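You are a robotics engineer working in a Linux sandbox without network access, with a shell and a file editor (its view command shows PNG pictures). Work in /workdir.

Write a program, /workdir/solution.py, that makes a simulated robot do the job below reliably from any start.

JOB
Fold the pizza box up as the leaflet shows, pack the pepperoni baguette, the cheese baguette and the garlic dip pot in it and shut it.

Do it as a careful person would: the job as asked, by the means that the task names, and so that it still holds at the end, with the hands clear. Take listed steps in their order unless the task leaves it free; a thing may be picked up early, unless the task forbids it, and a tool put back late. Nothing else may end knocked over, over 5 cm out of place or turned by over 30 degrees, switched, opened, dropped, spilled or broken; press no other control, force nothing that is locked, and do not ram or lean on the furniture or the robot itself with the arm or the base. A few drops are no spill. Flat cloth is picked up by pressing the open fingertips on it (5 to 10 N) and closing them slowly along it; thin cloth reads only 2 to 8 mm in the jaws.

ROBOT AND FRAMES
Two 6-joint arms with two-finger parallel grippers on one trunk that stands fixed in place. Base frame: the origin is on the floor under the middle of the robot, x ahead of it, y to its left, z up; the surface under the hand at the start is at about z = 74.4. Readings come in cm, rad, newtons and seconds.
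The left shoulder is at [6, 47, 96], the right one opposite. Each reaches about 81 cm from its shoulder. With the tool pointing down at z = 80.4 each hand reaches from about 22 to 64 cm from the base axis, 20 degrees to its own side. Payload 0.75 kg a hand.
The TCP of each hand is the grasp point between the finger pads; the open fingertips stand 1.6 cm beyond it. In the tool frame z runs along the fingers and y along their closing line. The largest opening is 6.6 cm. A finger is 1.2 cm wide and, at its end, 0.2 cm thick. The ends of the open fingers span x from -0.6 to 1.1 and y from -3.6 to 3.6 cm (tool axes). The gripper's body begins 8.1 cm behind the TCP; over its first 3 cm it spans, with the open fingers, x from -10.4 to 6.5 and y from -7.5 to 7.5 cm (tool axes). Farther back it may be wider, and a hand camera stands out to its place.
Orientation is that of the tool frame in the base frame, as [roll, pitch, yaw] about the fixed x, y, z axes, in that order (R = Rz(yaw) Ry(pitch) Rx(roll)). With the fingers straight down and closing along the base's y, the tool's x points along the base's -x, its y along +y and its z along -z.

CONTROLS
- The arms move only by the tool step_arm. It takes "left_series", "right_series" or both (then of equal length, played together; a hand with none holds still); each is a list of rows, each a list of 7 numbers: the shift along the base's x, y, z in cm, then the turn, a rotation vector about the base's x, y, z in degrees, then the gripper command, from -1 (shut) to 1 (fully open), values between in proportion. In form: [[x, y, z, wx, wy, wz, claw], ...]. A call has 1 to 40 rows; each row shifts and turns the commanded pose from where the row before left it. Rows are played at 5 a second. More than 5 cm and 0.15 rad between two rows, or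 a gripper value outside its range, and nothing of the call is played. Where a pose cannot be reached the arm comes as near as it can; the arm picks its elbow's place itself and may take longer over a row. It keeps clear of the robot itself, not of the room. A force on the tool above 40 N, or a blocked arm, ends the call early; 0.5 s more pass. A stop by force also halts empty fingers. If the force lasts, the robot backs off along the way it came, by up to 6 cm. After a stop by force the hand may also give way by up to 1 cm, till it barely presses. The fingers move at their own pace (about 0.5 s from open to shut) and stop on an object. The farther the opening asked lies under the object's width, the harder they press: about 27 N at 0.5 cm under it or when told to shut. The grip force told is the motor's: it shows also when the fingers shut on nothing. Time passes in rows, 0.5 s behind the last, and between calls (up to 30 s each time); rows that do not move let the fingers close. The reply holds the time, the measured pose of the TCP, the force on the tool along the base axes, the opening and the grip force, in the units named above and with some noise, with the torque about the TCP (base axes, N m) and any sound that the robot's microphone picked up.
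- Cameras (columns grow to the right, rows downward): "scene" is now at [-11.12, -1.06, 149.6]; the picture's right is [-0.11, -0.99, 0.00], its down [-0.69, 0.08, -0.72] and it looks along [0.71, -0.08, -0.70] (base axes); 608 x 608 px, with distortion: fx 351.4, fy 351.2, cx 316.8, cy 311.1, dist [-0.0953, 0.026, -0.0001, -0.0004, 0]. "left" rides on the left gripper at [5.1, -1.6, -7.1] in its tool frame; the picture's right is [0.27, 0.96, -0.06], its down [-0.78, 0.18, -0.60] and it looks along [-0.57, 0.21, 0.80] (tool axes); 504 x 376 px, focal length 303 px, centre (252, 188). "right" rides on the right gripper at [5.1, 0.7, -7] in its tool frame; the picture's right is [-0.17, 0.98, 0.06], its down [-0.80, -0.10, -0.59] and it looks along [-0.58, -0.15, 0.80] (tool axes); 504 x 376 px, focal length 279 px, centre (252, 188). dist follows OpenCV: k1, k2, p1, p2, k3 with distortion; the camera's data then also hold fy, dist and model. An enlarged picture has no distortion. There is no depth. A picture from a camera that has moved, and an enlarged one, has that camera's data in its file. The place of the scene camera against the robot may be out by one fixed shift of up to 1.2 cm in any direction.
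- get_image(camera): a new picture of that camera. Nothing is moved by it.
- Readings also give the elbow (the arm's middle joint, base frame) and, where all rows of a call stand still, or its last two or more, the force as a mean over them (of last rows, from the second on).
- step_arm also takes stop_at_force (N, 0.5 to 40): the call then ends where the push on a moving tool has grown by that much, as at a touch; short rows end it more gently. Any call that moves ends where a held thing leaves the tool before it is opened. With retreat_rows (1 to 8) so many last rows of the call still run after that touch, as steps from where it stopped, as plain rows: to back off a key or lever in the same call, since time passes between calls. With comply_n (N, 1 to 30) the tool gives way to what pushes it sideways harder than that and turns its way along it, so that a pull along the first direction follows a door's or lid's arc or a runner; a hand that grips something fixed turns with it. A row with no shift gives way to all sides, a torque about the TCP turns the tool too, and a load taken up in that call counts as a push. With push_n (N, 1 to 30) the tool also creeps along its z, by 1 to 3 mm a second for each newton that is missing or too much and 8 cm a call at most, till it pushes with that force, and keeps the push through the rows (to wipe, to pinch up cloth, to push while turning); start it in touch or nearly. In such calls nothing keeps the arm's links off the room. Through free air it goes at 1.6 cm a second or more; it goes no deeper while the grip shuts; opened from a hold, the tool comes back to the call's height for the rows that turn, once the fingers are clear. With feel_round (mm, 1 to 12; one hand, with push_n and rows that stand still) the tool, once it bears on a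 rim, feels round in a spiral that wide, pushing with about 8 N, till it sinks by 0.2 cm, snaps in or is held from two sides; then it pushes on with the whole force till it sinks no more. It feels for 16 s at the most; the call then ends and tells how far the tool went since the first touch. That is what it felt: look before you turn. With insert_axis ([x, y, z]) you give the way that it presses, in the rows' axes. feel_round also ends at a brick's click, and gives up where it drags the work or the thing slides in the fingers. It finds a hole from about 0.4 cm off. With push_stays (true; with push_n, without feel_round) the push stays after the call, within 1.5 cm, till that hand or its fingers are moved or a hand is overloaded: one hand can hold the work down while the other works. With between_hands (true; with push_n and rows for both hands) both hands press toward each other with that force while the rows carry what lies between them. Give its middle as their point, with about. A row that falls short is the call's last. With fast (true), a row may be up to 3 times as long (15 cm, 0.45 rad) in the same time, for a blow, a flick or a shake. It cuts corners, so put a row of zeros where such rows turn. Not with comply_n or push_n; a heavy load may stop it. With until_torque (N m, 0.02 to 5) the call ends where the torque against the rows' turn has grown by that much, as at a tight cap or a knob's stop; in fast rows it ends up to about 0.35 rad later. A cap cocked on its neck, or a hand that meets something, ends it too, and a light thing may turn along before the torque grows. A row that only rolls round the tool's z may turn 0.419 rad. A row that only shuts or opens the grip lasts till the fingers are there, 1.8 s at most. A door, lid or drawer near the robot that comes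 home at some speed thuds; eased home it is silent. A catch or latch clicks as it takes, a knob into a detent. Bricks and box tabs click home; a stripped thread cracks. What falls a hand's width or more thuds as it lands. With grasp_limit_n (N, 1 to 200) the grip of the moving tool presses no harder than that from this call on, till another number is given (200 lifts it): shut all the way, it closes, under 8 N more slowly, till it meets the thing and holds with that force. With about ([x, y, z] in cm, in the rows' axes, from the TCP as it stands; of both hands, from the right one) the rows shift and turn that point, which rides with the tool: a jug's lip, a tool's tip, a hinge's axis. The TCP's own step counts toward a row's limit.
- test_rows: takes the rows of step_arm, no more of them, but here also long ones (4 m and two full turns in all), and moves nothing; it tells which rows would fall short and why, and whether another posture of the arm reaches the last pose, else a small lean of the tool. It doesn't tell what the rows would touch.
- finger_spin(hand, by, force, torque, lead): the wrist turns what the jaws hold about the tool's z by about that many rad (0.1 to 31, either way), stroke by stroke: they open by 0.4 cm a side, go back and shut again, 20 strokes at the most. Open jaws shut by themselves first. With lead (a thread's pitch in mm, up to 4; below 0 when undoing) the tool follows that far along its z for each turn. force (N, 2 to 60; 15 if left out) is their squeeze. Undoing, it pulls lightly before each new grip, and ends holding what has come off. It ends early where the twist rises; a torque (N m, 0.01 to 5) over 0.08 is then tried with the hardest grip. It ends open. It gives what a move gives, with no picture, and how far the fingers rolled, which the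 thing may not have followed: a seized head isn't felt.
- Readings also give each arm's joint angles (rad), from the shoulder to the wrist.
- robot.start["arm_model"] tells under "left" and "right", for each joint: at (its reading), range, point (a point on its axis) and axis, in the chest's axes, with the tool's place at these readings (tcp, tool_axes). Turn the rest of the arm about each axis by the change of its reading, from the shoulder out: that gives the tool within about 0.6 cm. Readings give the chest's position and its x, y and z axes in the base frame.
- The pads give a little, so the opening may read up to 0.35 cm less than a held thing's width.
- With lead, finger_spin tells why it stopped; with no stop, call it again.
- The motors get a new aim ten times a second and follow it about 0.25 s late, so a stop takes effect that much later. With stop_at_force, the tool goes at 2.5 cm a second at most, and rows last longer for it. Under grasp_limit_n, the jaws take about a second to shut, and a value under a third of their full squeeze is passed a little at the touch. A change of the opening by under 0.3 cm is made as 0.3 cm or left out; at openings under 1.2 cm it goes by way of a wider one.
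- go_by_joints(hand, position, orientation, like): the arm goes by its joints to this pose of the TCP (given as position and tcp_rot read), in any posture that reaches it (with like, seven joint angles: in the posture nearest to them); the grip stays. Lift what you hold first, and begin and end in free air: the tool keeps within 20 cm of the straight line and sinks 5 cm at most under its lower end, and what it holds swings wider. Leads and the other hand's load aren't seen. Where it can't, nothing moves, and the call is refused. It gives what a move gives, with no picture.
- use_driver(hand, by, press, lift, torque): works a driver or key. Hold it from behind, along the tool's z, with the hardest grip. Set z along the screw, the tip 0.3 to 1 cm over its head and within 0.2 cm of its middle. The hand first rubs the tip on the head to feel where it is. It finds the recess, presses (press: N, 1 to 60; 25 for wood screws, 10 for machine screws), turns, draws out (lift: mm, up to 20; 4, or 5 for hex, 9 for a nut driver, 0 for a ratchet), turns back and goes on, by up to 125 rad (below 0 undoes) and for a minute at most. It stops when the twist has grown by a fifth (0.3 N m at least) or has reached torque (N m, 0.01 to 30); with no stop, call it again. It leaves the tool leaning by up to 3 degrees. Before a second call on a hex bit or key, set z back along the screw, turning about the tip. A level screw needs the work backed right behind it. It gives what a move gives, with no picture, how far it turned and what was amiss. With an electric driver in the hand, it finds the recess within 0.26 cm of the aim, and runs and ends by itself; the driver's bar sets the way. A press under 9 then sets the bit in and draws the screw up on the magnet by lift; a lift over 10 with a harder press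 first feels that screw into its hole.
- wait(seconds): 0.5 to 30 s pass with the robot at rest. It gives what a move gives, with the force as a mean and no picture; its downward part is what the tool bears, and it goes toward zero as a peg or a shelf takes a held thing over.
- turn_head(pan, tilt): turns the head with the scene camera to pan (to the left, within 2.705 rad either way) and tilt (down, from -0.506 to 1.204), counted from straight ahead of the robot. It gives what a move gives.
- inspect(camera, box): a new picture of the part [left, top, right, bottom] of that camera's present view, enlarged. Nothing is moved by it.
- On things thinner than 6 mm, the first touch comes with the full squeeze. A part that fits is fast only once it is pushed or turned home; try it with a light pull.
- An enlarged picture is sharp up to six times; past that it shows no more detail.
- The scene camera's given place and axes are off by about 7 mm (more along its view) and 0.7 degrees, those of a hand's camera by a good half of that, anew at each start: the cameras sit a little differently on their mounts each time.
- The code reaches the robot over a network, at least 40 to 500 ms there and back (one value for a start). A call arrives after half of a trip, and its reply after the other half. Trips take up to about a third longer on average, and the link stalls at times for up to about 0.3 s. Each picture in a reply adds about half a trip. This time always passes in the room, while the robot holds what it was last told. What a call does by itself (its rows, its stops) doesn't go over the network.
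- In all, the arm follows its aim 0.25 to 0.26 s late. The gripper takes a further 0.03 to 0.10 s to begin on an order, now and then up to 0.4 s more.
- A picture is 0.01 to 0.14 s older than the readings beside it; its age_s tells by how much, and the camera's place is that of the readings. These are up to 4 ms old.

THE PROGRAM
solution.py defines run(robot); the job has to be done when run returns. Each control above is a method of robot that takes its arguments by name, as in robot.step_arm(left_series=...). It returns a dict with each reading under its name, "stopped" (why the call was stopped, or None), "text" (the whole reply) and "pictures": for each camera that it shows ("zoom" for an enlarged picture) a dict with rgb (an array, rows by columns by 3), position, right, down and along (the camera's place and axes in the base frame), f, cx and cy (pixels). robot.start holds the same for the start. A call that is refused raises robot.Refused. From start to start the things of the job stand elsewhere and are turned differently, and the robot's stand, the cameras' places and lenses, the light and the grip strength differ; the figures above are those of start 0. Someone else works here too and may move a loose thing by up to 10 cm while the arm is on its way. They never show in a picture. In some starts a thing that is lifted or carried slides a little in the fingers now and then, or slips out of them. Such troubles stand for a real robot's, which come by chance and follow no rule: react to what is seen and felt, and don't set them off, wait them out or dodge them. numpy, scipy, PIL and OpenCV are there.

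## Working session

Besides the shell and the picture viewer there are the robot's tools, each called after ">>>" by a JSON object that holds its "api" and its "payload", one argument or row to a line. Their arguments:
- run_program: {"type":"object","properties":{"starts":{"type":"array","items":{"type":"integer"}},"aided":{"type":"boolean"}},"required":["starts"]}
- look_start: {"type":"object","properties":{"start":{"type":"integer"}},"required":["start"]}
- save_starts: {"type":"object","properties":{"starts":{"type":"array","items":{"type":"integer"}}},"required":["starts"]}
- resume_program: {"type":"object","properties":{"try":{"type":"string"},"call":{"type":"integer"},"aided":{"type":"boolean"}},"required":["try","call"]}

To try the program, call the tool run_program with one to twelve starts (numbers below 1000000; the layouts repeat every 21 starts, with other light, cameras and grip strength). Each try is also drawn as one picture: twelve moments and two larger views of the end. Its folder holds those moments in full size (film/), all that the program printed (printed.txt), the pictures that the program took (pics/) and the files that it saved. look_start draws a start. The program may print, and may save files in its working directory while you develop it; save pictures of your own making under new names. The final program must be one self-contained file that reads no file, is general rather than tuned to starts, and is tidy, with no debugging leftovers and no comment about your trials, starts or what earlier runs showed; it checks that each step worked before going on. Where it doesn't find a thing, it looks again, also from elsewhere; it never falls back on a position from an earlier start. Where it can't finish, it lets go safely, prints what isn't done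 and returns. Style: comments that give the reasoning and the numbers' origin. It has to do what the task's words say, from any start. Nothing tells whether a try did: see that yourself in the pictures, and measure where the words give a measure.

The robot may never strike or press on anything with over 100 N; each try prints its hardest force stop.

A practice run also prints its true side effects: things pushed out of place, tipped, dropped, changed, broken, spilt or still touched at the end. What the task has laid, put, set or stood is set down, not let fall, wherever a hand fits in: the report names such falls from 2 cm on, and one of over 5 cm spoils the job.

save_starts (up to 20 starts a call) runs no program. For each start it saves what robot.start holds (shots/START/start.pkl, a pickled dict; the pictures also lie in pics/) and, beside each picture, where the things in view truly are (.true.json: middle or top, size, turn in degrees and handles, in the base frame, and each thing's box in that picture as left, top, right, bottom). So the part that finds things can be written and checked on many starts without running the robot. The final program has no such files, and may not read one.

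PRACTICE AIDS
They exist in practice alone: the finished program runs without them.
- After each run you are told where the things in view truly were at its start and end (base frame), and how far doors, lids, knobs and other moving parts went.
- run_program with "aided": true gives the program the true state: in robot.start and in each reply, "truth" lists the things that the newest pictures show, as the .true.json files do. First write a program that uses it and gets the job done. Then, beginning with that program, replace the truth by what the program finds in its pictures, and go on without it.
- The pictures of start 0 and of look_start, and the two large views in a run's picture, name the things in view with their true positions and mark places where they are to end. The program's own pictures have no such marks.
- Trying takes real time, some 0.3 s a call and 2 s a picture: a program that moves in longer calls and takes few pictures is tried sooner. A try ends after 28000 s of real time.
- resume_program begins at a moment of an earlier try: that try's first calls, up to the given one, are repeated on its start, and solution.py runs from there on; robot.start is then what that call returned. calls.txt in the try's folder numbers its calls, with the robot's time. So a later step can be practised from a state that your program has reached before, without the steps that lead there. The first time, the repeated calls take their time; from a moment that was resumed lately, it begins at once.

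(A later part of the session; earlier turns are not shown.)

```bash
cd /workdir && cat src/d_setup.py; cat v.sh; sh v.sh 066_start118 0 34
```

```text
# ---------------------------------------------------------------- setting up

# A hand's camera from the fingertips, and its line of sight (tool axes), near enough for aiming it.
CAMERA, GAZE = np.array([4.9, 0, -8.6]), unit([-0.58, 0, 0.8])


def look_for_blank(rig):
    """Find the blank, and by it the table's height and the true tilt of the scene camera."""
    rig.park()
    for pan, tilt in ((0, 0.95), (0.3, 0.85), (-0.3, 0.85)):
        rig.take(rig.robot.turn_head(pan=pan, tilt=tilt))
        rig.overview = rig.picture("scene")
        fit, rig.box = find_blank(rig.overview)
        if fit > 0.5:
            fit, rig.box, camera_tilt = fit_blank(rig.close_up(), rig.box, (15, 8, 4, 3, 3))
            if fit > 0.6:
                rig.camera_tilt = camera_tilt
                return
    raise Failed("the flat box is not to be seen")


def viewpoint(rig, arm, attitude, height):
    """The spot from which the hand's camera has most of the blank's outline in view, near edges counting more."""
    outline = rig.box.rim()[0][RIM_CUT]

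    def worth(spot):
        tip, axes = rig.pose(spot, arm.flip)[:2]
        rays = (outline - tip) @ axes - CAMERA
        distances = np.linalg.norm(rays, axis=1)
        # The camera sees about 35 degrees to each side.
        return ((rays @ GAZE > 0.82 * distances) / distances).sum() - 10 * rig.strain(arm, tip, axes, floor=7)

    return max((Spot((x, y, height), attitude, OPEN) for x in range(-15, 7, 3) for y in range(-27, 46, 3)), key=worth)


def calibrate_arm(rig, arm, shots):
    """Measure where an arm truly is, in the attitudes that it will work in; the pictures add to `shots`."""
    own = 1 if arm is rig.front else -1
    for _ in range(3):
        box, new = rig.box, []
        for jaws, lean, arm.flip, height in (
                (jaws_y, 5, -1, 15), (jaws_y, 45, -1, 10), (jaws_x, 45, own, 14), (jaws_x, 15, own, 9),
                (jaws_y, 45, 1, 14), (jaws_y, 0, 1, 9), (jaws_x, 20, -own, 12)):
            rig.travel(arm, *rig.pose(viewpoint(rig, arm, jaws(own * lean), height), arm.flip)[:3], height)
            rig.wait(0.5)
            new.append((rig.picture(arm.name), arm.q, box))
        rig.step_back()
        # The pictures are worthless if someone has moved the blank meanwhile.
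        if rig.box.apart(box) < 0.8:
            shots += new
            arm.errors, fit = calibrate(arm.name, shots)
            if fit > 0.5:
                return
    raise Failed(f"the {arm.name} hand's camera does not make out the box")


def set_up(rig):
    """Find the blank, measure the arms against it, and bring it to where both of them reach."""
    look_for_blank(rig)
    shots = {arm: [] for arm in rig.arms}
    for arm in rig.arms:
        calibrate_arm(rig, arm, shots[arm])
    found = rig.box
    rig.make_room_for(raise_ear)
    if rig.box.apart(found) > 9:
        for arm in rig.arms:
            calibrate_arm(rig, arm, shots[arm])


# ----------------------------------------------------------- placing the box
#
# The shoulders are 94 cm apart and the deck is in the way below them, so each move
# can be made only within a hand's breadth of some place, and not all at the same one.

class Rehearsal(Rig):
    """Goes through a move in thought, and keeps the worst that the hands would meet (cm)."""

    def __init__(self, rig, box, move):
        vars(self).update(vars(rig), arms=[copy.copy(arm) for arm in rig.arms], box=box, engaged=[], untouched=False)
        self.worst = dict.fromkeys(self.arms, 0.0)
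        with suppress(Retry):
            move(self)

    def play(self, *paths, **options):
        for path in paths:
            arm, (tip, axes, width, push) = path.arm, path.samples[-1]
            arm.q, arm.aim, arm.width, arm.opening, arm.push = arm.joints(tip, axes), (tip, axes), width, max(width, CARD), push
            hand = np.vstack([tip + np.outer((-0.5, 0.5), width * axes[:, 1]), tip + HULL @ axes.T])
            # The tray and the pot are less than 3 cm high.
            low = hand[:, 2] < self.box.origin[2] + 3.5
            room, inside = self.table.at(hand)
            # Card that is pressed within 2.3 cm of the table's edge can seesaw over it.
            pressing = push[2] < -5 and tip[2] < self.box.origin[2] + 1
            self.worst[arm] = max(self.worst[arm], self.strain(arm, tip, axes) + np.max(1.5 - room[low], initial=0)
                                  + 3 * pressing * max(2.3 - inside[:2].min(), 0))
        return True

    def go(self, arm, *spots, **options):
        return all(self.play(Path(arm).to(*self.pose(spot, arm.flip), step=99)) for spot in spots)

    def miss(self, arm, spot):
        return 0

    def travel(self, *where):
        pass

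    def wait(self, seconds):
        pass


def best_place(rig, move):
    """Where to drag the box next, so that the hands reach well, press on the table, and touch no other thing."""
    here = rig.box
    rim = here.local(here.rim()[0][RIM_CUT][::3])

    def room(first, last):
        """The box's least distance from another thing on a straight way."""
        return rig.table.at(np.linspace(first.place(rim), last.place(rim), 1 if first is last else 10))[0].min()

    def drawbacks(box):
        # Most moves go best at (42, -11), square to the robot. A drag has to be worth its while.
        off = (box.origin[0] - 42) / 8, (box.origin[1] * box.lid_side + 11) / 20, box.yaw / 24
        return ((0.8 + np.sum(np.square(off))) * (box is not here) + 0.5 * max(3 - room(box, box), 0) ** 2
                + max(7 - rig.table.at(box.origin)[1][0], 0))

    places = [Box((x, y * here.lid_side, here.origin[2]), yaw, here.lid_side, here.angles)
              for x in np.arange(37.5, 52, 1.5) for y in range(-23, 8, 2) for yaw in range(-16, 17, 4)]
    enough = min(room(here, here) - 0.5, 1)
    open_ways = sorted((box for box in places if room(here, box) >= enough), key=here.apart)
    best = np.inf, here
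    for box in [here] + sorted(places, key=drawbacks):
        cost = drawbacks(box)
        if cost >= best[0]:
            break
        cost += 3 * sum(Rehearsal(rig, box, move).worst.values())
        if cost < best[0]:
            # Where something lies in the straight way, go round it by another place.
            stops = [box] if box is here or box in open_ways else (stop for stop in open_ways if room(stop, box) >= enough + 0.3)
            best = next(((cost, stop) for stop in stops), best)
    return best[1]


def drag_box(rig, goal):
    """Take the box along under the fingertips, which grip the card better than the table does.

    To turn it they have to be far apart; but a panel that hovers is pressed only where nothing else is in reach.
    """
    start = rig.box
    if rig.fold("front wall") > 80:
        pinch_front_wall(rig)
    else:
        rig.hold(rig.front, 0, -13 if rig.fold("front wall") < 5 else -7, (15, 22, 30), width=3, push=-9 * Z)
    on_base = rig.fold("back wall") > 3 and rig.strain(rig.rear, *rig.pose(Spot((0, 9, 0), jaws_x(-40, 20), 0), -1)[:2]) < 1
    rig.hold(rig.rear, 0, 9 if on_base else 24, (20, 30, 10, 40), width=3, push=-9 * Z)
    held = [(arm, rig.spot(arm)) for arm in rig.arms]
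    # In legs of 3 cm, each from the height that the hand has then, so that no force builds up.
    legs = int(max(np.linalg.norm(goal.place(spot.point) - start.place(spot.point)) for _, spot in held) / 3) + 1
    for share in np.linspace(0, 1, legs + 1)[1:]:
        rig.box, paths = start.moved(share * (goal.origin - start.origin), share * (goal.yaw - start.yaw)), []
        for arm, spot in held:
            arm.relax()
            tip, axes, width, push = rig.pose(spot, arm.flip)
            tip[2] = arm.aim[0][2]
            # The table's friction takes half of the pressing force.
            paths.append(Path(arm).to(push=push - push[2] / 2 * unit(tip - arm.aim[0])).to(tip, axes, width, rows=5))
        rig.play(*paths)
# sh v.sh RUN FROM TO : verbose log between two @marks
sed -n "/^@$2 /,/^@$3 /p" runs/$1/v.txt | sed 's/  */ /g; s/\[ /[/g; s/ \]/]/g; s/\. / /g; s/\.\]/]/g; s/\b0\././g' | cut -c1-140
@0 STEP set_up
food 35,46:4.4/.38 43,-39:5.5/.76 49,-46:6.0/.37 82,47:5.6/.83
 ! 15 calibrate_arm left hand row 11 (row 11: joint 6 at its end (1 is at the shoulder); short by .6 cm and .122 
 ! 18 calibrate_arm left hand row 29 (row 29: joint 4 at its end (1 is at the shoulder); short by .5 cm and .07 r
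 ! 21 calibrate_arm left hand row 29 (row 29: joint 6 at its end (1 is at the shoulder); short by .1 cm and .07 r
 ! 24 calibrate_arm left hand row 20 (row 20: the arm would meet the robot's body; short by .3 cm and .07 rad)
 ! 27 calibrate_arm left hand row 16 (row 16: joint 4 at its end (1 is at the shoulder); short by 1.0 cm and .07 r
 ! 30 calibrate_arm left hand row 11 (row 11: joint 4 at its end (1 is at the shoulder); short by 1.9 cm and .035 
 = [42.4 -8.5] 30 p39
cal left 7 .88 [-.3 -0 -.4 .1 0 .6] [-.1 1.4 1 -0 .1 -.1]
 ! 48 calibrate_arm right hand row 28 (row 28: the arm would meet the robot's body; short by 1.0 cm and .017 rad)
 ! 54 calibrate_arm left hand row 7 (row 7: joint 4 at its end (1 is at the shoulder); short by .9 cm and .035 ra
 = [42.4 -8.5] 30 p69
cal right 7 .88 [.9 .6 -.3 -3.2 1.7 -1.8] [.3 1.7 1.3 .2 -0 -.5]
@56 t=128 drag_box 40.5,-7,-4
 chose drag_box r [15, 0] 1 strain .0
 59 drag_box r [0 -13 2] e [-.1 -.2 .1] F [2 -1 4] w3.0 x=425 y=-99 yaw=30
 60 drag_box r [0 -13 .6] e [0 0 -.1] F [-8 0 15] w3.0
 press r [.01 -12.99 .49]
 chose drag_box l [10, 0] 1 strain .0
 ! 62 drag_box left hand row 7 (row 7: joint 4 at its end (1 is at the shoulder); short by .9 cm and .052 ra
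 ! 63 drag_box left hand row 5 (row 5: joint 4 at its end (1 is at the shoulder); short by .7 cm and .035 ra
 63 drag_box l [0 24 2] e [1 4.7 6.3] F [0 9 2] w3.0
 # Letting go and looking again: the left hand does not get to its place.
 ! 68 set_up left hand row 8 (row 8: joint 4 at its end (1 is at the shoulder); short by 1.4 cm and .052 ra
 = [42.4 -8.5] 30 p85
@70 t=152 drag_box 40.5,-7,-4
 chose drag_box r [15, 0] 1 strain .0
 73 drag_box r [0 -13 2] e [-.1 0 .1] F [3 0 4] w3.0
 74 drag_box r [0 -13 .6] e [0 -0 -.1] F [-1 0 10] w3.0
 press r [.03 -13.02 .49]
 chose drag_box l [10, 0] 1 strain .0
 ! 76 drag_box left hand row 4 (row 4: joint 4 at its end (1 is at the shoulder); short by .8 cm and .052 ra
 ! 77 drag_box left hand row 4 (row 4: joint 4, 6 at its end (1 is at the shoulder); short by .7 cm and .017
 77 drag_box l [0 24 2] e [2.9 7.1 9.3] F [0 8 2] w3.0
 # Letting go and looking again: the left hand does not get to its place.
 ! 82 set_up left hand row 6 (row 6: joint 4 at its end (1 is at the shoulder); short by 1.3 cm and .035 ra
 = [42.5 -8.5] 30 p101
@84 t=170 drag_box 39,-5,16
 chose drag_box r [15, 0] 1 strain .0
 87 drag_box r [0 -13 2] e [-.3 -.3 -.2] F [-12 1 3] w3.0
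 88 drag_box r [0 -13 .6] e [.1 0 -.1] F [-14 1 13] w3.0
 press r [.06 -12.99 .47]
 chose drag_box l [10, 0] 1 strain .0
 ! 90 drag_box left hand row 3 (row 3: joint 4 at its end (1 is at the shoulder); short by .9 cm and .035 ra
 ! 91 drag_box left hand row 4 (row 4: joint 4, 6 at its end (1 is at the shoulder); short by .7 cm and .017
 91 drag_box l [0 24 2] e [3.2 7.5 10.4] F [0 9 2] w3.0
 # Letting go and looking again: the left hand does not get to its place.
 ! 96 set_up left hand row 6 (row 6: joint 4 at its end (1 is at the shoulder); short by 2.5 cm and .07 rad
 = [42.5 -8.5] 30 p116
@98 t=188 drag_box 39,-5,16
 chose drag_box r [15, 0] 1 strain .0
 101 drag_box r [0 -13 2] e [.1 -0 .3] F [2 0 4] w3.0
 102 drag_box r [0 -13 .6] e [-.2 -.1 -.1] F [-15 2 15] w2.9
 press r [-.22 -13.1 .49]
 chose drag_box l [10, 0] 1 strain .0
 ! 104 drag_box left hand row 3 (row 3: joint 4 at its end (1 is at the shoulder); short by 1.9 cm and .052 ra
 ! 105 drag_box left hand row 5 (row 5: joint 4, 6 at its end (1 is at the shoulder); short by 1.5 cm and .035
 105 drag_box l [0 24 2] e [3 7.3 10.5] F [0 7 1] w3.0
 # Letting go and looking again: the left hand does not get to its place.
 ! 110 set_up left hand row 6 (row 6: joint 4 at its end (1 is at the shoulder); short by 2.5 cm and .07 rad
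 = [42.5 -8.5] 30 p131
@111 STEP fold_sides
@112 t=205 drag_box 40.5,-7,-4
 chose drag_box r [15, 0] 1 strain .0
 115 drag_box r [0 -13 2] e [-.1 -0 .1] F [0 0 4] w3.0
 116 drag_box r [0 -13 .6] e [-0 -.2 -.1] F [-2 0 12] w3.0
 press r [-.02 -13.21 .45]
 chose drag_box l [10, 0] 1 strain .0
 ! 118 drag_box left hand row 3 (row 3: joint 4 at its end (1 is at the shoulder); short by 1.8 cm and .052 ra
 ! 119 drag_box left hand row 4 (row 4: joint 4, 6 at its end (1 is at the shoulder); short by .7 cm and .017
 119 drag_box l [0 24 2] e [3 7.7 11.2] F [-2 8 1] w3.0
 # Letting go and looking again: the left hand does not get to its place.
 ! 124 hover_near_side left hand row 5 (row 5: joint 4 at its end (1 is at the shoulder); short by 1.3 cm and .035 ra
 = [42.5 -8.6] 30 p146
@126 t=223 drag_box 40.5,-7,-4
 chose drag_box r [15, 0] 1 strain .0
 129 drag_box r [0 -13 2] e [-.3 -0 0] F [-2 0 3] w3.0
 130 drag_box r [0 -13 .6] e [.2 -0 -.1] F [-2 0 11] w3.0
 press r [.19 -13.05 .48]
 chose drag_box l [10, 0] 1 strain .0
 ! 132 drag_box left hand row 3 (row 3: joint 4, 6 at its end (1 is at the shoulder); short by 1.8 cm and .052
 ! 133 drag_box left hand row 4 (row 4: joint 4, 6 at its end (1 is at the shoulder); short by .7 cm and .017
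 133 drag_box l [0 24 2] e [3 7.3 11.2] F [0 8 1] w3.0
 # Letting go and looking again: the left hand does not get to its place.
 ! 138 hover_near_side left hand row 6 (row 6: joint 4 at its end (1 is at the shoulder); short by 1.3 cm and .035 ra
 = [42.6 -8.6] 30 p161
@140 t=240 drag_box 40.5,-7,-4
 chose drag_box r [15, 0] 1 strain .0
 143 drag_box r [0 -13 2] e [-.3 -.1 0] F [-13 2 4] w3.0
 144 drag_box r [0 -13 .6] e [.1 -0 -.1] F [-2 -1 13] w3.0 x=427
 press r [.12 -13.01 .46]
 chose drag_box l [10, 0] 1 strain .0
 ! 146 drag_box left hand row 3 (row 3: joint 4 at its end (1 is at the shoulder); short by .8 cm and .035 ra
 ! 147 drag_box left hand row 5 (row 5: joint 4, 6 at its end (1 is at the shoulder); short by 1.4 cm and .035
 147 drag_box l [0 24 2] e [3.4 8 11.2] F [0 8 1] w3.0
 # Letting go and looking again: the left hand does not get to its place.
 ! 152 hover_near_side left hand row 6 (row 6: joint 4 at its end (1 is at the shoulder); short by 2.4 cm and .07 rad
 = [42.7 -8.6] 30 p176
@154 t=257 drag_box 39,-5,16
 chose drag_box r [15, 0] 1 strain .0
 157 drag_box r [0 -13 2] e [-.1 -0 .1] F [-4 0 4] w3.0
 158 drag_box r [0 -13 .6] e [0 -.1 -.1] F [7 -2 13] w3.0
 press r [.03 -13.08 .49]
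 chose drag_box l [10, 0] 1 strain .0
 ! 160 drag_box left hand row 3 (row 3: joint 4 at its end (1 is at the shoulder); short by 1.9 cm and .052 ra
 ! 161 drag_box left hand row 5 (row 5: joint 4, 6 at its end (1 is at the shoulder); short by 1.4 cm and .035
 161 drag_box l [0 24 2] e [3.4 7.7 11.3] F [0 4 3] w3.0
 # Letting go and looking again: the left hand does not get to its place.
 ! 166 hover_near_side left hand row 6 (row 6: joint 4 at its end (1 is at the shoulder); short by 1.3 cm and .035 ra
< truncated lines 281-318 >
...7 cm and .052 ra
 = [42.8 -8.4] 29 p241
@214 t=342 drag_box 39,-5,16
 chose drag_box r [15, 0] 1 strain .0
 217 drag_box r [0 -13 2] e [-.1 -.1 .1] F [-3 0 4] w3.0 x=429
 218 drag_box r [0 -13 .6] e [.2 .1 -.1] F [-9 0 12] w3.0
 press r [.16 -12.94 .47]
 chose drag_box l [10, 0] 1 strain .0
 ! 220 drag_box left hand row 2 (row 2: joint 4 at its end (1 is at the shoulder); short by .8 cm and .035 ra
 ! 221 drag_box left hand row 4 (row 4: joint 4, 6 at its end (1 is at the shoulder); short by 1.5 cm and .035
 221 drag_box l [0 24 2] e [3.6 9 11.6] F [0 8 1] w3.0
 # Letting go and looking again: the left hand does not get to its place.
 ! 226 hover_near_side left hand row 5 (row 5: joint 4 at its end (1 is at the shoulder); short by 1.2 cm and .035 ra
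 = [42.8 -8.5] 29 p255
@228 t=359 drag_box 39,-5,16
 chose drag_box r [15, 0] 1 strain .0
 231 drag_box r [0 -13 2] e [.1 -.2 .1] F [-3 0 5] w3.0
 232 drag_box r [0 -13 .6] e [-0 .1 -.1] F [2 0 10] w3.0
 press r [-.03 -12.95 .46]
 chose drag_box l [10, 0] 1 strain .0
 ! 234 drag_box left hand row 2 (row 2: joint 4, 6 at its end (1 is at the shoulder); short by .9 cm and .035
 ! 235 drag_box left hand row 9 (row 9: joint 4, 6 at its end (1 is at the shoulder); short by 1.4 cm and .052
 235 drag_box l [0 24 2] e [2.2 5.7 7.8] F [0 7 2] w3.0
 # Letting go and looking again: the left hand does not get to its place.
 ! 240 hover_near_side left hand row 6 (row 6: joint 4 at its end (1 is at the shoulder); short by 2.6 cm and .07 rad
 = [42.8 -8.5] 29 p269
@241 t=377 crease_near_side
 chose crease_near_side l [25, 0] 1 strain .1
 244 crease_near_ l [-11.2 3 2] e [.1 -0 .3] F [0 9 4] w0.0
 245 crease_near_ l [-11.2 3 .6] e [.2 -.1 -.1] F [0 8 11] w0.0
 press l [-10.98 2.91 .5]
 chose crease_near_side r [] 1 strain 11.7
 ! 247 crease_near_side stopped stopped in row 14 (right hand): the force on the tool passed its limit at 40 N (the r
 ! 247 crease_near_side right hand row 13 (row 13: joint 2 at its end (1 is at the shoulder); short by .4 cm and .035 
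 ! 249 crease_near_side stopped stopped in row 6 (right hand): the force on the tool passed its limit at 40 N (the re
 ! 249 crease_near_side right hand row 5 (row 5: joint 2 at its end (1 is at the shoulder); short by .6 cm and .017 ra
 250 crease_near_ r [12.2 -17.3 1.2] e [-3 -.1 7.4] F [13 -3 0] w5.0
 # Letting go and looking again: the right hand does not get to its place.
 ! 252 hover_near_side right hand row 4 (row 4: joint 2 at its end (1 is at the shoulder); short by .6 cm and .0 rad)
 ! 255 hover_near_side left hand row 18 (row 18: joint 4 at its end (1 is at the shoulder); short by 2.2 cm and .052 
 = [42.7 -8.2] 29 sL=3(0) feR=10(12) p286
@257 t=404 drag_box 42,-7,0
 chose drag_box r [15, 0] 1 strain .0
 260 drag_box r [0 -13 2] e [-.2 -.3 0] F [3 0 4] w3.0 y=-96
 261 drag_box r [0 -13 .6] e [-.1 -.1 -.1] F [-7 0 14] w3.0
 press r [-.12 -13.06 .45]
 chose drag_box l [10, 0] 1 strain .0
 ! 263 drag_box left hand row 5 (row 5: joint 4 at its end (1 is at the shoulder); short by 2.8 cm and .105 ra
 ! 264 drag_box left hand row 4 (row 4: joint 4 at its end (1 is at the shoulder); short by .7 cm and .035 ra
 264 drag_box l [0 24 2] e [1.6 4.4 8.3] F [-1 9 3] w3.0
 # Letting go and looking again: the left hand does not get to its place.
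 ! 269 hover_near_side left hand row 8 (row 8: joint 4 at its end (1 is at the shoulder); short by 2.6 cm and .07 rad
 = [42.7 -8.2] 29 p301
@271 t=427 drag_box 42,-7,0
 chose drag_box r [15, 0] 1 strain .0
 274 drag_box r [0 -13 2] e [-.2 0 -.1] F [-13 0 4] w3.0
 275 drag_box r [0 -13 .6] e [.1 -0 -.1] F [-14 0 12] w3.0
 press r [.08 -13.01 .47]
 chose drag_box l [10, 0] 1 strain .0
 ! 277 drag_box left hand row 3 (row 3: joint 4 at its end (1 is at the shoulder); short by .9 cm and .035 ra
 ! 278 drag_box left hand row 8 (row 8: joint 4, 6 at its end (1 is at the shoulder); short by .7 cm and .035
 278 drag_box l [0 24 2] e [1.6 4.5 5.9] F [0 7 2] w3.0
 # Letting go and looking again: the left hand does not get to its place.
 ! 283 hover_near_side left hand row 5 (row 5: joint 4 at its end (1 is at the shoulder); short by 1.0 cm and .035 ra
 = [42.8 -8.2] 29 p315
@285 t=445 drag_box 37.5,-5,16
 chose drag_box r [15, 0] 1 strain .0
 288 drag_box r [0 -13 2] e [-.1 .1 .2] F [-12 0 4] w3.0
 289 drag_box r [0 -13 .6] e [0 0 -.1] F [-12 0 15] w3.0
 press r [.01 -13.01 .49]
 chose drag_box l [10, 0] 1 strain .0
 ! 291 drag_box left hand row 2 (row 2: joint 4, 6 at its end (1 is at the shoulder); short by 1.7 cm and .052
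 ! 292 drag_box left hand row 6 (row 6: joint 4, 6 at its end (1 is at the shoulder); short by .7 cm and .035
 292 drag_box l [0 24 2] e [2.1 5.5 7.3] F [0 7 2] w3.0
 # Letting go and looking again: the left hand does not get to its place.
 ! 297 hover_near_side left hand row 5 (row 5: joint 4 at its end (1 is at the shoulder); short by 1.8 cm and .035 ra
 = [42.8 -8.2] 29 p329
@299 t=469 drag_box 37.5,-5,16
 chose drag_box r [15, 0] 1 strain .0
 302 drag_box r [0 -13 2] e [-.2 .1 .1] F [3 0 2] w3.0
 303 drag_box r [0 -13 .6] e [-.1 0 -.1] F [-10 1 12] w3.0
 press r [-.1 -13.01 .47]
 chose drag_box l [10, 0] 1 strain .0
 ! 305 drag_box left hand row 2 (row 2: joint 4, 6 at its end (1 is at the shoulder); short by 1.7 cm and .052
 ! 306 drag_box left hand row 7 (row 7: joint 4, 6 at its end (1 is at the shoulder); short by 1.5 cm and .035
 306 drag_box l [0 24 2] e [1.6 5.1 7] F [0 8 3] w3.0
 # Letting go and looking again: the left hand does not get to its place.
 ! 311 hover_near_side left hand row 2 (row 2: joint 4, 6 at its end (1 is at the shoulder); short by .9 cm and .035
 = [42.8 -8.3] 29 p344
@312 t=486 crease_near_side
 chose crease_near_side l [25, 0] 1 strain .1
 315 crease_near_ l [-11.2 3 2] e [.2 -0 .3] F [1 8 3] w0.0
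 316 crease_near_ l [-11.2 3 .6] e [.1 .1 -.1] F [1 3 13] w0.0
 press l [-11.12 3.1 .51]
 chose crease_near_side r [] 1 strain 11.9
 ! 318 crease_near_side stopped stopped in row 15 (right hand): the force on the tool passed its limit at 40 N (the r
 ! 318 crease_near_side right hand row 14 (row 14: joint 2 at its end (1 is at the shoulder); short by .2 cm and .087 
 ! 320 crease_near_side stopped stopped in row 3 (right hand): the force on the tool passed its limit at 40 N (the re
 321 crease_near_ r [12.2 -17.3 1.2] e [-2.9 .5 12.4] F [-14 4 6] w5.0
 # Letting go and looking again: the right hand does not get to its place.
 ! 323 hover_near_side right hand row 4 (row 4: the arm is stretched; short by 1.3 cm and .0 rad)
 ! 326 hover_near_side left hand row 16 (row 16: joint 4 at its end (1 is at the shoulder); short by 1.2 cm and .035 
 = [42.8 -8.1] 29 sL=3(0) feR=10(12) p360
@328 t=511 drag_box 40.5,-7,0
 chose drag_box r [15, 0] 1 strain .0
 331 drag_box r [0 -13 2] e [.1 0 .2] F [4 -1 4] w3.0
 332 drag_box r [0 -13 .6] e [-.1 -0 -.1] F [-4 1 11] w3.0
 press r [-.09 -13.04 .46]
 chose drag_box l [10, 0] 1 strain .0
 ! 334 drag_box left hand row 4 (row 4: joint 4 at its end (1 is at the shoulder); short by 1.9 cm and .087 ra
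 ! 335 drag_box left hand row 4 (row 4: joint 4 at its end (1 is at the shoulder); short by .7 cm and .035 ra
 335 drag_box l [0 24 2] e [1.3 4 8.3] F [-1 9 2] w3.0
 # Letting go and looking again: the left hand does not get to its place.
 ! 340 hover_near_side left hand row 8 (row 8: joint 4 at its end (1 is at the shoulder); short by 1.4 cm and .052 ra
 = [42.9 -8.1] 29 p374
@342 t=533 drag_box 42,-7,0
 chose drag_box r [15, 0] 1 strain .0
 345 drag_box r [0 -13 2] e [-.1 -.2 0] F [-13 2 4] w3.0
 346 drag_box r [0 -13 .6] e [.1 .1 -.1] F [-14 0 14] w3.0
 press r [.08 -12.93 .48]
 chose drag_box l [10, 0] 1 strain .0
 ! 348 drag_box left hand row 4 (row 4: joint 4 at its end (1 is at the shoulder); short by 2.6 cm and .07 rad
 ! 349 drag_box left hand row 4 (row 4: joint 4, 6 at its end (1 is at the shoulder); short by .7 cm and .017
 349 drag_box l [0 24 2] e [3.4 8.4 10.5] F [0 8 1] w3.0
 # Letting go and looking again: the left hand does not get to its place.
 ! 354 hover_near_side left hand row 6 (row 6: joint 4 at its end (1 is at the shoulder); short by 2.4 cm and .052 ra
 = [43 -8.2] 29 p388
@356 t=551 drag_box 42,-7,0
 chose drag_box r [15, 0] 1 strain .0
 359 drag_box r [0 -13 2] e [-.1 -0 -.1] F [-5 1 4] w3.0 x=431
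 360 drag_box r [0 -13 .6] e [.2 -0 -.1] F [1 0 8] w2.9
 press r [.25 -13.03 .48]
 chose drag_box l [10, 0] 1 strain .0
 ! 362 drag_box left hand row 3 (row 3: joint 4 at its end (1 is at the shoulder); short by 2.8 cm and .07 rad
 ! 363 drag_box left hand row 4 (row 4: joint 4, 6 at its end (1 is at the shoulder); short by 1.4 cm and .035
 363 drag_box l [0 24 2] e [3.7 9 12.3] F [-2 7 2] w3.0
 # Letting go and looking again: the left hand does not get to its place.
 ! 368 hover_near_side left hand row 5 (row 5: joint 4, 6 at its end (1 is at the shoulder); short by 2.3 cm and .052
 = [43 -8.2] 29 p402
@370 t=568 drag_box 42,-7,0
 chose drag_box r [15, 0] 1 strain .0
 373 drag_box r [0 -13 2] e [-.2 -.1 0] F [-10 0 4] w3.0
 374 drag_box r [0 -13 .6] e [.1 -0 -.1] F [-14 0 15] w3.0
 press r [.08 -13.02 .47]
 chose drag_box l [10, 0] 1 strain .0
 ! 376 drag_box left hand row 2 (row 2: joint 4, 6 at its end (1 is at the shoulder); short by .9 cm and .035
 ! 377 drag_box left hand row 8 (row 8: joint 4, 6 at its end (1 is at the shoulder); short by 1.3 cm and .035
 377 drag_box l [0 24 2] e [2.4 6.2 9.1] F [-1 8 2] w3.0
 # Letting go and looking again: the left hand does not get to its place.
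 ! 382 hover_near_side left hand row 5 (row 5: joint 4 at its end (1 is at the shoulder); short by 1.3 cm and .035 ra
 = [43.1 -8.2] 29 p416
@383 t=586 crease_near_side
 chose crease_near_side l [32, 0] 1 strain .0
 386 crease_near_ l [-11.2 3 2] e [0 -.2 .2] F [1 6 3] w0.0
 387 crease_near_ l [-11.2 3 .6] e [-.1 0 -0] F [0 -6 12] w0.0
 press l [-11.26 3.05 .58]
 chose crease_near_side r [] 1 strain 12.2
 ! 389 crease_near_side stopped stopped in row 14 (right hand): the force on the tool passed its limit at 40 N (the r
 ! 389 crease_near_side right hand row 13 (row 13: joint 2 at its end (1 is at the shoulder); short by .4 cm and .035 
 ! 391 crease_near_side stopped stopped in row 3 (right hand): the force on the tool passed its limit at 40 N (the re
 392 crease_near_ r [12.2 -17.3 1.2] e [-3.4 -.2 11.4] F [2 -1 3] w5.0
 # Letting go and looking again: the right hand does not get to its place.
 ! 397 hover_near_side left hand row 17 (row 17: joint 4 at its end (1 is at the shoulder); short by 3.0 cm and .052 
 = [43 -8] 29 sL=5(0) feR=12(12) p432
@399 t=613 drag_box 42,-7,0
 chose drag_box r [15, 0] 1 strain .0
 402 drag_box r [0 -13 2] e [-.1 -.1 -0] F [3 0 4] w3.0 y=-94
 403 drag_box r [0 -13 .6] e [-.1 -.1 -.1] F [6 -1 12] w3.0
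 press r [-.09 -13.05 .48]
 chose drag_box l [10, 0] 1 strain .0
 ! 405 drag_box left hand row 5 (row 5: joint 4 at its end (1 is at the shoulder); short by 1.8 cm and .087 ra
 ! 406 drag_box left hand row 3 (row 3: joint 4 at its end (1 is at the shoulder); short by .7 cm and .017 ra
 406 drag_box l [0 24 2] e [1.4 4.2 9.3] F [-1 9 1] w3.0
 # Letting go and looking again: the left hand does not get to its place.
 ! 411 hover_near_side left hand row 8 (row 8: joint 4 at its end (1 is at the shoulder); short by 2.6 cm and .07 rad
 = [43.1 -8] 30 p446
@413 t=635 drag_box 42,-7,0
 chose drag_box r [15, 0] 1 strain .0
 416 drag_box r [0 -13 2] e [-.3 -.2 .1] F [4 0 5] w3.0 x=433
 417 drag_box r [0 -13 .6] e [-.2 -0 -.1] F [-9 0 14] w3.0
 press r [-.14 -13.02 .47]
 chose drag_box l [10, 0] 1 strain .0
 ! 419 drag_box left hand row 4 (row 4: joint 4 at its end (1 is at the shoulder); short by 2.6 cm and .07 rad
 ! 420 drag_box left hand row 4 (row 4: joint 4, 6 at its end (1 is at the shoulder); short by .7 cm and .017
 420 drag_box l [0 24 2] e [3.1 7.9 10.6] F [-1 8 2] w3.0
 # Letting go and looking again: the left hand does not get to its place.
 ! 425 hover_near_side left hand row 5 (row 5: joint 4 at its end (1 is at the shoulder); short by 1.2 cm and .035 ra
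 = [43.3 -8] 30 p460
@427 t=652 drag_box 42,-7,0
 chose drag_box r [15, 0] 1 strain .0
 430 drag_box r [0 -13 2] e [-.1 -.2 -0] F [3 0 4] w3.0
 431 drag_box r [0 -13 .6] e [0 -0 -.1] F [-2 0 11] w3.0
 press r [.01 -13.05 .48]
 chose drag_box l [10, 0] 1 strain .0
 ! 433 drag_box left hand row 2 (row 2: joint 4 at its end (1 is at the shoulder); short by .9 cm and .035 ra
 ! 434 drag_box left hand row 4 (row 4: joint 4, 6 at its end (1 is at the shoulder); short by 1.2 cm and .017
 434 drag_box l [0 24 2] e [3.7 8.8 12.9] F [-1 8 1] w3.0
 # Letting go and looking again: the left hand does not get to its place.
 ! 439 hover_near_side left hand row 5 (row 5: joint 4, 6 at its end (1 is at the shoulder); short by 2.4 cm and .052
 = [43.3 -8] 30 p474
@441 t=669 drag_box 42,-7,0
 chose drag_box r [15, 0] 1 strain .0
 444 drag_box r [0 -13 2] e [-0 .1 .2] F [-10 0 4] w3.0
 445 drag_box r [0 -13 .6] e [.1 -.1 -.1] F [-1 0 10] w3.0
 press r [.11 -13.08 .47]
 chose drag_box l [10, 0] 1 strain .0
 ! 447 drag_box left hand row 2 (row 2: joint 4, 6 at its end (1 is at the shoulder); short by .9 cm and .035
 ! 448 drag_box left hand row 8 (row 8: joint 4, 6 at its end (1 is at the shoulder); short by .6 cm and .035
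 448 drag_box l [0 24 2] e [2 5.6 8.6] F [-1 8 2] w3.0
 # Letting go and looking again: the left hand does not get to its place.
 ! 453 hover_near_side left hand row 5 (row 5: joint 4 at its end (1 is at the shoulder); short by 1.3 cm and .035 ra
 = [43.3 -8.1] 30 p488
@454 t=687 crease_near_side
 chose crease_near_side l [32, 0] 1 strain .0
 457 crease_near_ l [-11.2 3 2] e [.2 .1 .2] F [0 7 5] w0.0 x=435
 458 crease_near_ l [-11.2 3 .6] e [-0 -.1 -0] F [0 3 13] w0.0 y=-96
 press l [-11.2 2.91 .56]
 chose crease_near_side r [] 1 strain 12.5
 ! 460 crease_near_side stopped stopped in row 15 (right hand): the force on the tool passed its limit at 40 N (the r
 ! 462 crease_near_side right hand row 5 (row 5: joint 2 at its end (1 is at the shoulder); short by .7 cm and .017 ra
 462 crease_near_ r [12.2 -17.3 1.2] e [-3.4 -.1 8.1] F [-29 8 16] w5.0
 # Letting go and looking again: the right hand does not get to its place.
 ! 463 hover_near_side stopped stopped in row 2 (right hand): the force on the tool passed its limit at 40 N (the re
 ! 465 hover_near_side right hand row 4 (row 4: the arm is stretched; short by 1.2 cm and .017 rad)
 ! 468 hover_near_side left hand row 18 (row 18: joint 4 at its end (1 is at the shoulder); short by 2.9 cm and .052 
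 = [43.4 -7.8] 29 sL=5(0) feR=12(12) p504
 ! 470 run left hand row 6 (row 6: joint 4 at its end (1 is at the shoulder); short by 1.1 cm and .035 ra
 # Stopped: the near side stays at 5 degrees Not done: folding the sides up, turning the ears in, rolling the front wall over, folding the l
END 470 t=715 sL=0 sR=-0 feL=0 feR=12 beL=0 beR=0 fw=0 top=0 in=-0 bw=0 lid=-0 wL=0 wR=0 flap=0
```

```bash
cd /workdir; cat dev/plan.py; echo ------; cat dev/wrap.py | head -70; ls runs/066_start118 | head -20; grep -n "def fold_lid_edges" -A22 src/e_fold.py
```

```text
# offline: sequence of placements per layout (tables from the start pictures, things from the truth)
exec(open('/workdir/dev/load.py').read())
def moves():
    M=[('ear',raise_ear,dict(feR=16)),('cN',crease_near_side,dict(sL=20)),('fN',partial(fold_side,s=-1),dict(sL=84)),('flat',flatten_ear,{}),('cF',crease_far_side,{}),('fF',partial(fold_side,s=1),dict(sR=84))]
    M+=[(n,partial(fold_ear,s=s,end=e,name=SH[n]),{n:92}) for e,s,n in ((-1,-1,'feL'),(-1,1,'feR'),(1,-1,'beL'),(1,1,'beR'))]
    M+=[('stand',partial(stand_side_up,s=1),{}),('cfw',crease_front_wall,dict(fw=14)),('ctop',crease_top_strip,dict(top=60)),('roll',roll_front_over,{'fw':90,'top':81,'in':98})]
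    return M+[('cwF',partial(crease_wing,s=1),dict(wR=18)),('wF',partial(fold_wing,s=1),dict(wR=95)),('cwN',partial(crease_wing,s=-1),dict(wL=18)),('wN',partial(fold_wing,s=-1),dict(wL=95)),('clid',crease_back_wall,dict(bw=8)),('flap',fold_flap,dict(flap=72)),('close',close_lid,{})]
def setup(n):
    s=pickle.load(open(f'/workdir/shots/{n}/start.pkl','rb')); p=Picture(s['pictures']['scene']); fit,b=find_blank(p); t=Table(p,b)
    T={q['name']:q for q in json.load(open(f'/workdir/shots/{n}/pics/000_scene.true.json'))['things']}; m=np.ones(t.room.shape,'u1'); d=b.origin-T['pizza box']['centre']
    c=lambda q:t.plan.cells(np.array(q['centre'])+d)
    cv2.circle(m,c(T['garlic dip pot']).astype(int),6,0,-1)
    if 'baking tray' in T: q=T['baking tray']; cv2.fillConvexPoly(m,cv2.boxPoints((c(q),np.array(q['size'][:2])*2+2,q['yaw'])).astype('i4'),0)
    else: cv2.circle(m,((c(T[PEPPERONI])+c(T[CHEESE]))/2).astype(int),24,0,-1)
    t.room=t.plan.depth(m)
    class R: start=s
    rig=Rig(R); rig.box,rig.table=b,t
    for a,sg in zip(rig.arms,(1,-1)): a.errors[6:9]=d; a.q=a.joints(np.array([28,sg*58,99.]),DOWN); a.relax()
    return rig
if __name__=='__main__':
  for n in map(int,sys.argv[1:]):
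    rig=setup(n); o=['(%.0f,%.0f,%.0f)'%(*rig.box.origin[:2],rig.box.yaw)]; t0=time.time()
    for name,m,a in moves():
        w=''
        for _ in range(4):
            b=best_place(rig,m)
            if b is rig.box: break
            rig.box=b; w+='(%.0f,%.0f,%.0f)'%(*b.origin[:2],b.yaw)
        st=sum(Rehearsal(rig,b,m).worst.values())
        if w or st>.6: o.append(name+w+('!%.1f'%st)*bool(st>.6))
        rig.expect({SH[k]:v for k,v in a.items()})
    print(n,'%.0fs'%(time.time()-t0),*o,flush=True)
------

# ======== development wrapper
import pickle,sys,os,time as _t,traceback
np.set_printoptions(precision=2,suppress=True,linewidth=250)
_SH={'left side':'sL','right side':'sR','left front ear':'feL','right front ear':'feR','left back ear':'beL','right back ear':'beR','front wall':'fw','wall top':'top','inner wall':'in','back wall':'bw','lid':'lid','left lid wing':'wL','right lid wing':'wR','lid flap':'flap'}
_MINE={'sL':'near side','sR':'far side','feL':'near front ear','feR':'far front ear','beL':'near back ear','beR':'far back ear','fw':'front wall','top':'top strip','in':'inner wall','bw':'back wall','lid':'lid','wL':'near wing','wR':'far wing','flap':'flap'}
def _log(*a,f='log.txt'):
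    for g in {f,'v.txt'}: print(*a,file=open(g,'a'))
def _where():
    f=sys._getframe(); 
    while f and (f.f_code.co_name.startswith(('_','<')) or hasattr(Rig,f.f_code.co_name)): f=f.f_back
    return f.f_code.co_name
class _Proxy:
    def __init__(s,r): s.r=r; s.start=r.start; s.Refused=r.Refused; s.n=0; s.T={}; s.shown={}; s.note(r.start); s.rig=None
    def note(s,r):
        s.time=r.get('time',s.__dict__.get('time',0))
        for t in r.get('truth') or []:
            n='cuplid' if t['name']=='lid' else t['name'].replace('pizza box ',''); s.T[_SH.get(n,n)]=t
    def angles(s):
        sw=(lambda n:n.translate(str.maketrans('LR','RL'))) if s.rig.box.lid_side<0 else (lambda n:n)
        return {n:s.T[sw(n)]['now'] for n in _MINE if sw(n) in s.T}
    def __getattr__(s,name):
        def _call(**k):
            r=getattr(s.r,name)(**k); s.n+=1; s.note(r)
            for key in r:
                if 'reach' in key or key=='heard' or (key=='stopped' and r[key]): _log('   !',s.n,_where(),key[:10],str(r[key])[:85])
            return r
        return _call
def _wrap(name,before=None,after=None):
    f=getattr(Rig,name)
    def _g(self,*a,**k):
        if type(self) is Rehearsal: return f(self,*a,**k)
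        _P.rig=self
        if before: before(self,*a,**k)
        r=f(self,*a,**k)
        if after: after(self,r,*a,**k)
        return r
    setattr(Rig,name,_g)
def _save(rig): pickle.dump((([a.__dict__ for a in rig.arms],rig.box and (rig.box.origin,rig.box.yaw,rig.box.lid_side,rig.box.angles),rig.camera_tilt),_P.step),open(f'st{_P.n}.pkl','wb'))
def _attempt(rig,move,*g,**k):
    _save(rig); _log(f'@{_P.n} t={_P.time:.0f}',getattr(move,'func',move).__name__,*['%g,%g,%g'%(*v.origin[:2],v.yaw) if isinstance(v,Box) else (v.centre.round(1),round(v.yaw),round(v.width,1).item()) if isinstance(v,Food) else '' if isinstance(v,tuple) else v for v in getattr(move,'keywords',{}).values()])
def _off(b,t):
    if not t: return []
    d=b.origin[:2]-t['centre'][:2]; d0=_P.shown.setdefault('d0',d)
    return ['POSERR',d-d0] if np.linalg.norm(d-d0)>.3 else []
def _new(n,v):
    r=abs(_P.shown.get('w'+n,1e3)-v)>4; _P.shown['w'+n]=v; return r
def _surveyed(rig,r,*groups,**k):
    b=rig.box; t=_P.T.get('pizza box'); A=_P.angles(); names=[n for g in groups for n in g]+['back wall']*(_P.step==4)
    _log('   =',b.origin[:2].round(1),'%.0f'%b.yaw,*_off(b,t),*[f"{n}={b.angles[m]:.0f}"+(f"({A[n]:.0f})" if n in A else '') for n,m in _MINE.items() if m in names or (abs(b.angles[m]-A.get(n,b.angles[m]))>8 and _new(n,A[n]))],'p%d'%max(int(f.split('_')[0]) for f in os.listdir('pics')))
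def _went(rig,r,arm,*spots,**k):
    A=_P.angles(); t=_P.T.get('pizza box'); b=rig.box
    if t: A.update(x=t['centre'][0]*10,y=t['centre'][1]*10,yaw=t['yaw'],tilt=t['tilt'])
    ch={n:v for n,v in A.items() if abs(v-_P.shown.get(n,0))>1.4}; _P.shown.update(ch)
    _log('     ',_P.n,_where()[:12],arm.name[0],np.round(spots[-1].point,1),'e',((arm.pose()[0]-rig.pose(spots[-1],arm.flip)[0])@b.basis).round(1),'F',(arm.force@b.basis).astype(int),'w%.1f'%arm.opening,*[f'{n}={v:.0f}' for n,v in ch.items()],f='v.txt')
def _chose(rig,r,arm,way,*c,**k):
    st=max(rig.strain(arm,*rig.pose(s,arm.flip)[:2],walls=k.get('walls')) for s in way(*r))
    _log('     chose',_where(),arm.name[0],r,arm.flip,'strain %.1f'%st,f='log.txt' if st>.5 else 'v.txt')
_wrap('attempt',_attempt); _wrap('survey',None,_surveyed); _wrap('go',None,_went); _wrap('choose',None,_chose)
_wrap('bear_down',None,lambda rig,r,arm,push:_log('      press',arm.name[0],rig.box.local(arm.pose()[0]),f='v.txt'))
_cal=calibrate
def calibrate(hand,shots):
    e,fit=_cal(hand,shots); _log('cal',hand,len(shots),'%.2f'%fit,np.degrees(e[:6]).round(1),e[6:12].round(1)); return e,fit
_lfb=look_for_blank
def look_for_blank(rig):
    _lfb(rig); _save(rig)
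    thirds=[rig.enlarged(np.array(list(product((18,82),(y,y+50),rig.box.origin[2:])))) for y in (-75,15)]
    _log('food',*['%d,%d:%.1f/%.2f'%(*rig.box.place([*f.centre,0])[:2],f.width,f.colour) for w in (POT,CHEESE) for f in find_food(thirds,rig.box,w)])
_print=print
def print(*a,**k):
calls.txt
film
film.png
log.txt
pics
printed.txt
solution.py
st0.pkl
st111.pkl
st112.pkl
st126.pkl
st140.pkl
st154.pkl
st167.pkl
st186.pkl
st200.pkl
st214.pkl
st228.pkl
st241.pkl
st257.pkl
362:def fold_lid_edges(rig):
363-    for s in (FAR, NEAR):
364-        break_and_fold(rig, f"{WHICH[s]} wing", 88, partial(crease_wing, s=s), partial(fold_wing, s=s))
365-    rig.until("flap", 58, fold_flap, {"flap": range(0, 84, 4)}, before=hover_lid)
366-    # Once it is packed, the box can be neither dragged nor tipped.
367-    for _ in range(2):
368-        rig.make_room_for(close_lid)
369-        hover_lid(rig)
```

```bash
cd /workdir && sed -n 70,90p dev/wrap.py; cat dev/load.py | head -30; cat dev/replan.py; grep -n "def hover_lid" -B22 -A10 src/e_fold.py
```

```text
def print(*a,**k):
    if 'file' in k: _print(*a,**k)
    else: _log('   #',*a)
_run=run; _STEPS=['set_up','fold_sides','fold_ears','fold_front','fold_lid_edges','pack','shut']
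def run(robot):
    global _P
    _P=_Proxy(robot); first=0; state=None
    if RESUME:
        state,first=pickle.load(open(f'/workdir/runs/{RESUME[0]}/st{RESUME[1]}.pkl','rb')); _P.n=RESUME[1]; _P.start=_P.wait(seconds=.5)
    def _mk(i,f):
        def _step(rig):
            _P.rig=rig; _P.step=i
            if i==0 and state: [a.__dict__.update(d) for a,d in zip(rig.arms,state[0])]; rig.box=Box(*state[1]); rig.camera_tilt=state[2]; rig.overview=rig.picture('scene')
            if i>=first and i<=LAST: _save(rig); _log(f'@{_P.n} STEP',f.__name__); f(rig)
        return _step
    for i,n in enumerate(_STEPS): globals()[n]=_mk(i,globals()[n])
    try: _run(_P)
    except Exception: _log(traceback.format_exc()[-900:])
    _log('END',_P.n,'t=%.0f'%_P.time,*([f'{n}={v:.0f}' for n,v in _P.angles().items()] if _P.rig.box else []))
import glob,pickle,json,sys,time
for f in sorted(glob.glob('/workdir/src/*.py')): exec(compile(open(f).read(),f,'exec'))
np.set_printoptions(precision=2,suppress=True,linewidth=200)
def draw(p,box,raw=None):
    im=np.ascontiguousarray(np.clip(p.rgb[...,::-1]*200,0,255).astype('u1'))
    n,f,u,a=p.outline(box); o,ok=p.card_edges(u,a,4)
    for q,k,d in zip(u,ok,o): cv2.circle(im,tuple(q.round().astype(int)),1,(0,255,0) if k and abs(d)<2 else (0,0,255),-1)
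    return im
def tile(ims,cols,s=1,f='/tmp/m.png'):
    ims=[cv2.resize(i,None,fx=s,fy=s,interpolation=cv2.INTER_AREA) for i in ims]; h=max(i.shape[0] for i in ims); w=max(i.shape[1] for i in ims)
    ims=[np.pad(i,((0,h-i.shape[0]),(0,w-i.shape[1]),(0,0))) for i in ims]; ims+=[ims[0]*0]*(-len(ims)%cols)
    cv2.imwrite(f,np.vstack([np.hstack(ims[i:i+cols]) for i in range(0,len(ims),cols)]))
def loadpic(f):
    c=json.load(open(f.replace('.png','.json'))); c['rgb']=cv2.imread(f)[...,::-1]; return c
SH={'sL':'near side','sR':'far side','feL':'near front ear','feR':'far front ear','beL':'near back ear','beR':'far back ear','fw':'front wall','top':'top strip','in':'inner wall','bw':'back wall','lid':'lid','wL':'near wing','wR':'far wing','flap':'flap'}
def state(run,n):
    (arms,b,tilt),step=pickle.load(open(f'/workdir/runs/{run}/st{n}.pkl','rb')); return arms,Box(*b),tilt
def spic(run,name,tilt):
    p=Picture(loadpic(f'/workdir/runs/{run}/pics/{name}.png')); return p.seen_from(p.position,tilt@p.axes)
__name__='x'; exec(open('/workdir/dev/tab.py').read())
src=open('/workdir/src/d_rig.py').read(); import textwrap
f=textwrap.dedent(src[src.index('    def strain('):src.index('    def choose(')]).replace('def strain','def terms').replace('], 0).sum()','], 0),q'); exec(f)
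N='soft reach shoulder sing q4hi q3 q5 deck floor other'.split()
class Why(Rehearsal):
    def play(s,*paths,**k):
        w0=dict(s.worst); Rehearsal.play(s,*paths)
        for p in paths:
            t,q=terms(s,p.arm,*p.arm.aim); ex=[s.worst[p.arm]-t.sum()] if s.worst[p.arm]>w0[p.arm] else [0]
            for n,v in zip(N+['table'],[*t,*ex]):
                if v>W.get((p.arm.name[0],n),(.25,))[0]: W[p.arm.name[0],n]=v,s.box.local(p.arm.aim[0]).round().astype(int)
        return True
def mkrig(run,n,name=None):
    arms,b,tilt=state(run,n); rig=Rig.__new__(Rig); rig.arms=[Arm(h) for h in HANDS]
    for a,d in zip(rig.arms,arms): a.__dict__.update(d)
    rig.box=b; rig.engaged=[]; rig.clicks=0; rig.untouched=False
    if name: rig.table=Table(spic(run,name,tilt),b)
    return rig
def why(rig,b,ms):
    global W; W={}; w=sum(sum(Why(rig,b,m).worst.values()) for m in ms)
    return '(%.1f,%.1f,%.0f) %.1f '%(*b.origin[:2],b.yaw,w)+' '.join('%s-%s %.1f'%(*k,v[0]) for k,v in W.items())
def mv(l):
    w=l.split()[2:]; f=globals()[w[0]]
    if w[0]=='fold_ear': return partial(f,s=int(w[1]),end=int(w[2]),name=' '.join(w[3:]))
    return partial(f,s=int(w[1])) if len(w)==2 else close_lid if w[0]=='put_in' else f
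if 'replan' in sys.argv[0]:
  for run in sys.argv[1:]:
    L=[l for l in open(f'/workdir/runs/{run}/log.txt') if re.match(r'@\d+ t=',l)]; S=dict(scenes(run)); print('##',run)
    for i,l in enumerate(L):
        n=int(l.split()[0][1:])
        if 'drag' not in l or n not in S or (i and 'drag' in L[i-1]): continue
        nxt=next(x for x in L[i:] if 'drag' not in x); ms=[mv(nxt)]
        rig=mkrig(run,n,S[n]); t0=time.time(); g=best_place(rig,ms[0]); t0=time.time()-t0
        print(n,*nxt.split()[2:4],why(rig,rig.box,ms),'->',why(rig,g,ms) if g is not rig.box else 'stay','%.0fs'%t0)
296-
297-
298-def on_lid(wall, lid, r, off=0.0):
299-    """The point r along the lid, at these folds of the back wall and the lid."""
300-    return on_card((0, WALL_Y), Y, (wall, WALL), (lid, r), off=off)
301-
302-
303-def pinch_front_wall(rig):
304-    def way(tilt):
305-        return [Spot((0, -10.3, z), jaws_y(tilt=tilt), 3.5) for z in (6.5, 2.5)]
306-
307-    above, on = way(*rig.choose(rig.front, way, (0, -10, -20)))
308-    rig.approach(rig.front, above)
309-    rig.pinch(rig.front, on, thickness=3 * CARD)
310-
311-
312-def crease_back_wall(rig):
313-    rig.hold(rig.rear, 0, 13, (40, 45), width=0)
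314-    pinch_front_wall(rig)
315-    tip_up(rig, rig.front, rig.rear, (0, WALL_Y), Y, 44, follow=0.9)
316-
317-
318:def hover_lid(rig):
319-    """At 4.5 degrees the lid's end is 2 cm off the table, which lets the fingertips in."""
320-    rig.until("back wall", 4.5, crease_back_wall)
321-
322-
323-def crease_wing(rig, s):
324-    rig.hold(rig.rear, s * (WING_X + 1.6), 27, (20, 28, 36, 10), width=0)
325-    pinch_side(rig, rig.front, -s, -2, (30, 37, 44), z=2.4)
326-    tip_up(rig, rig.front, rig.rear, (s * SIDE_X, 0), s * X, 52, follow=0.6)
327-
328-
```

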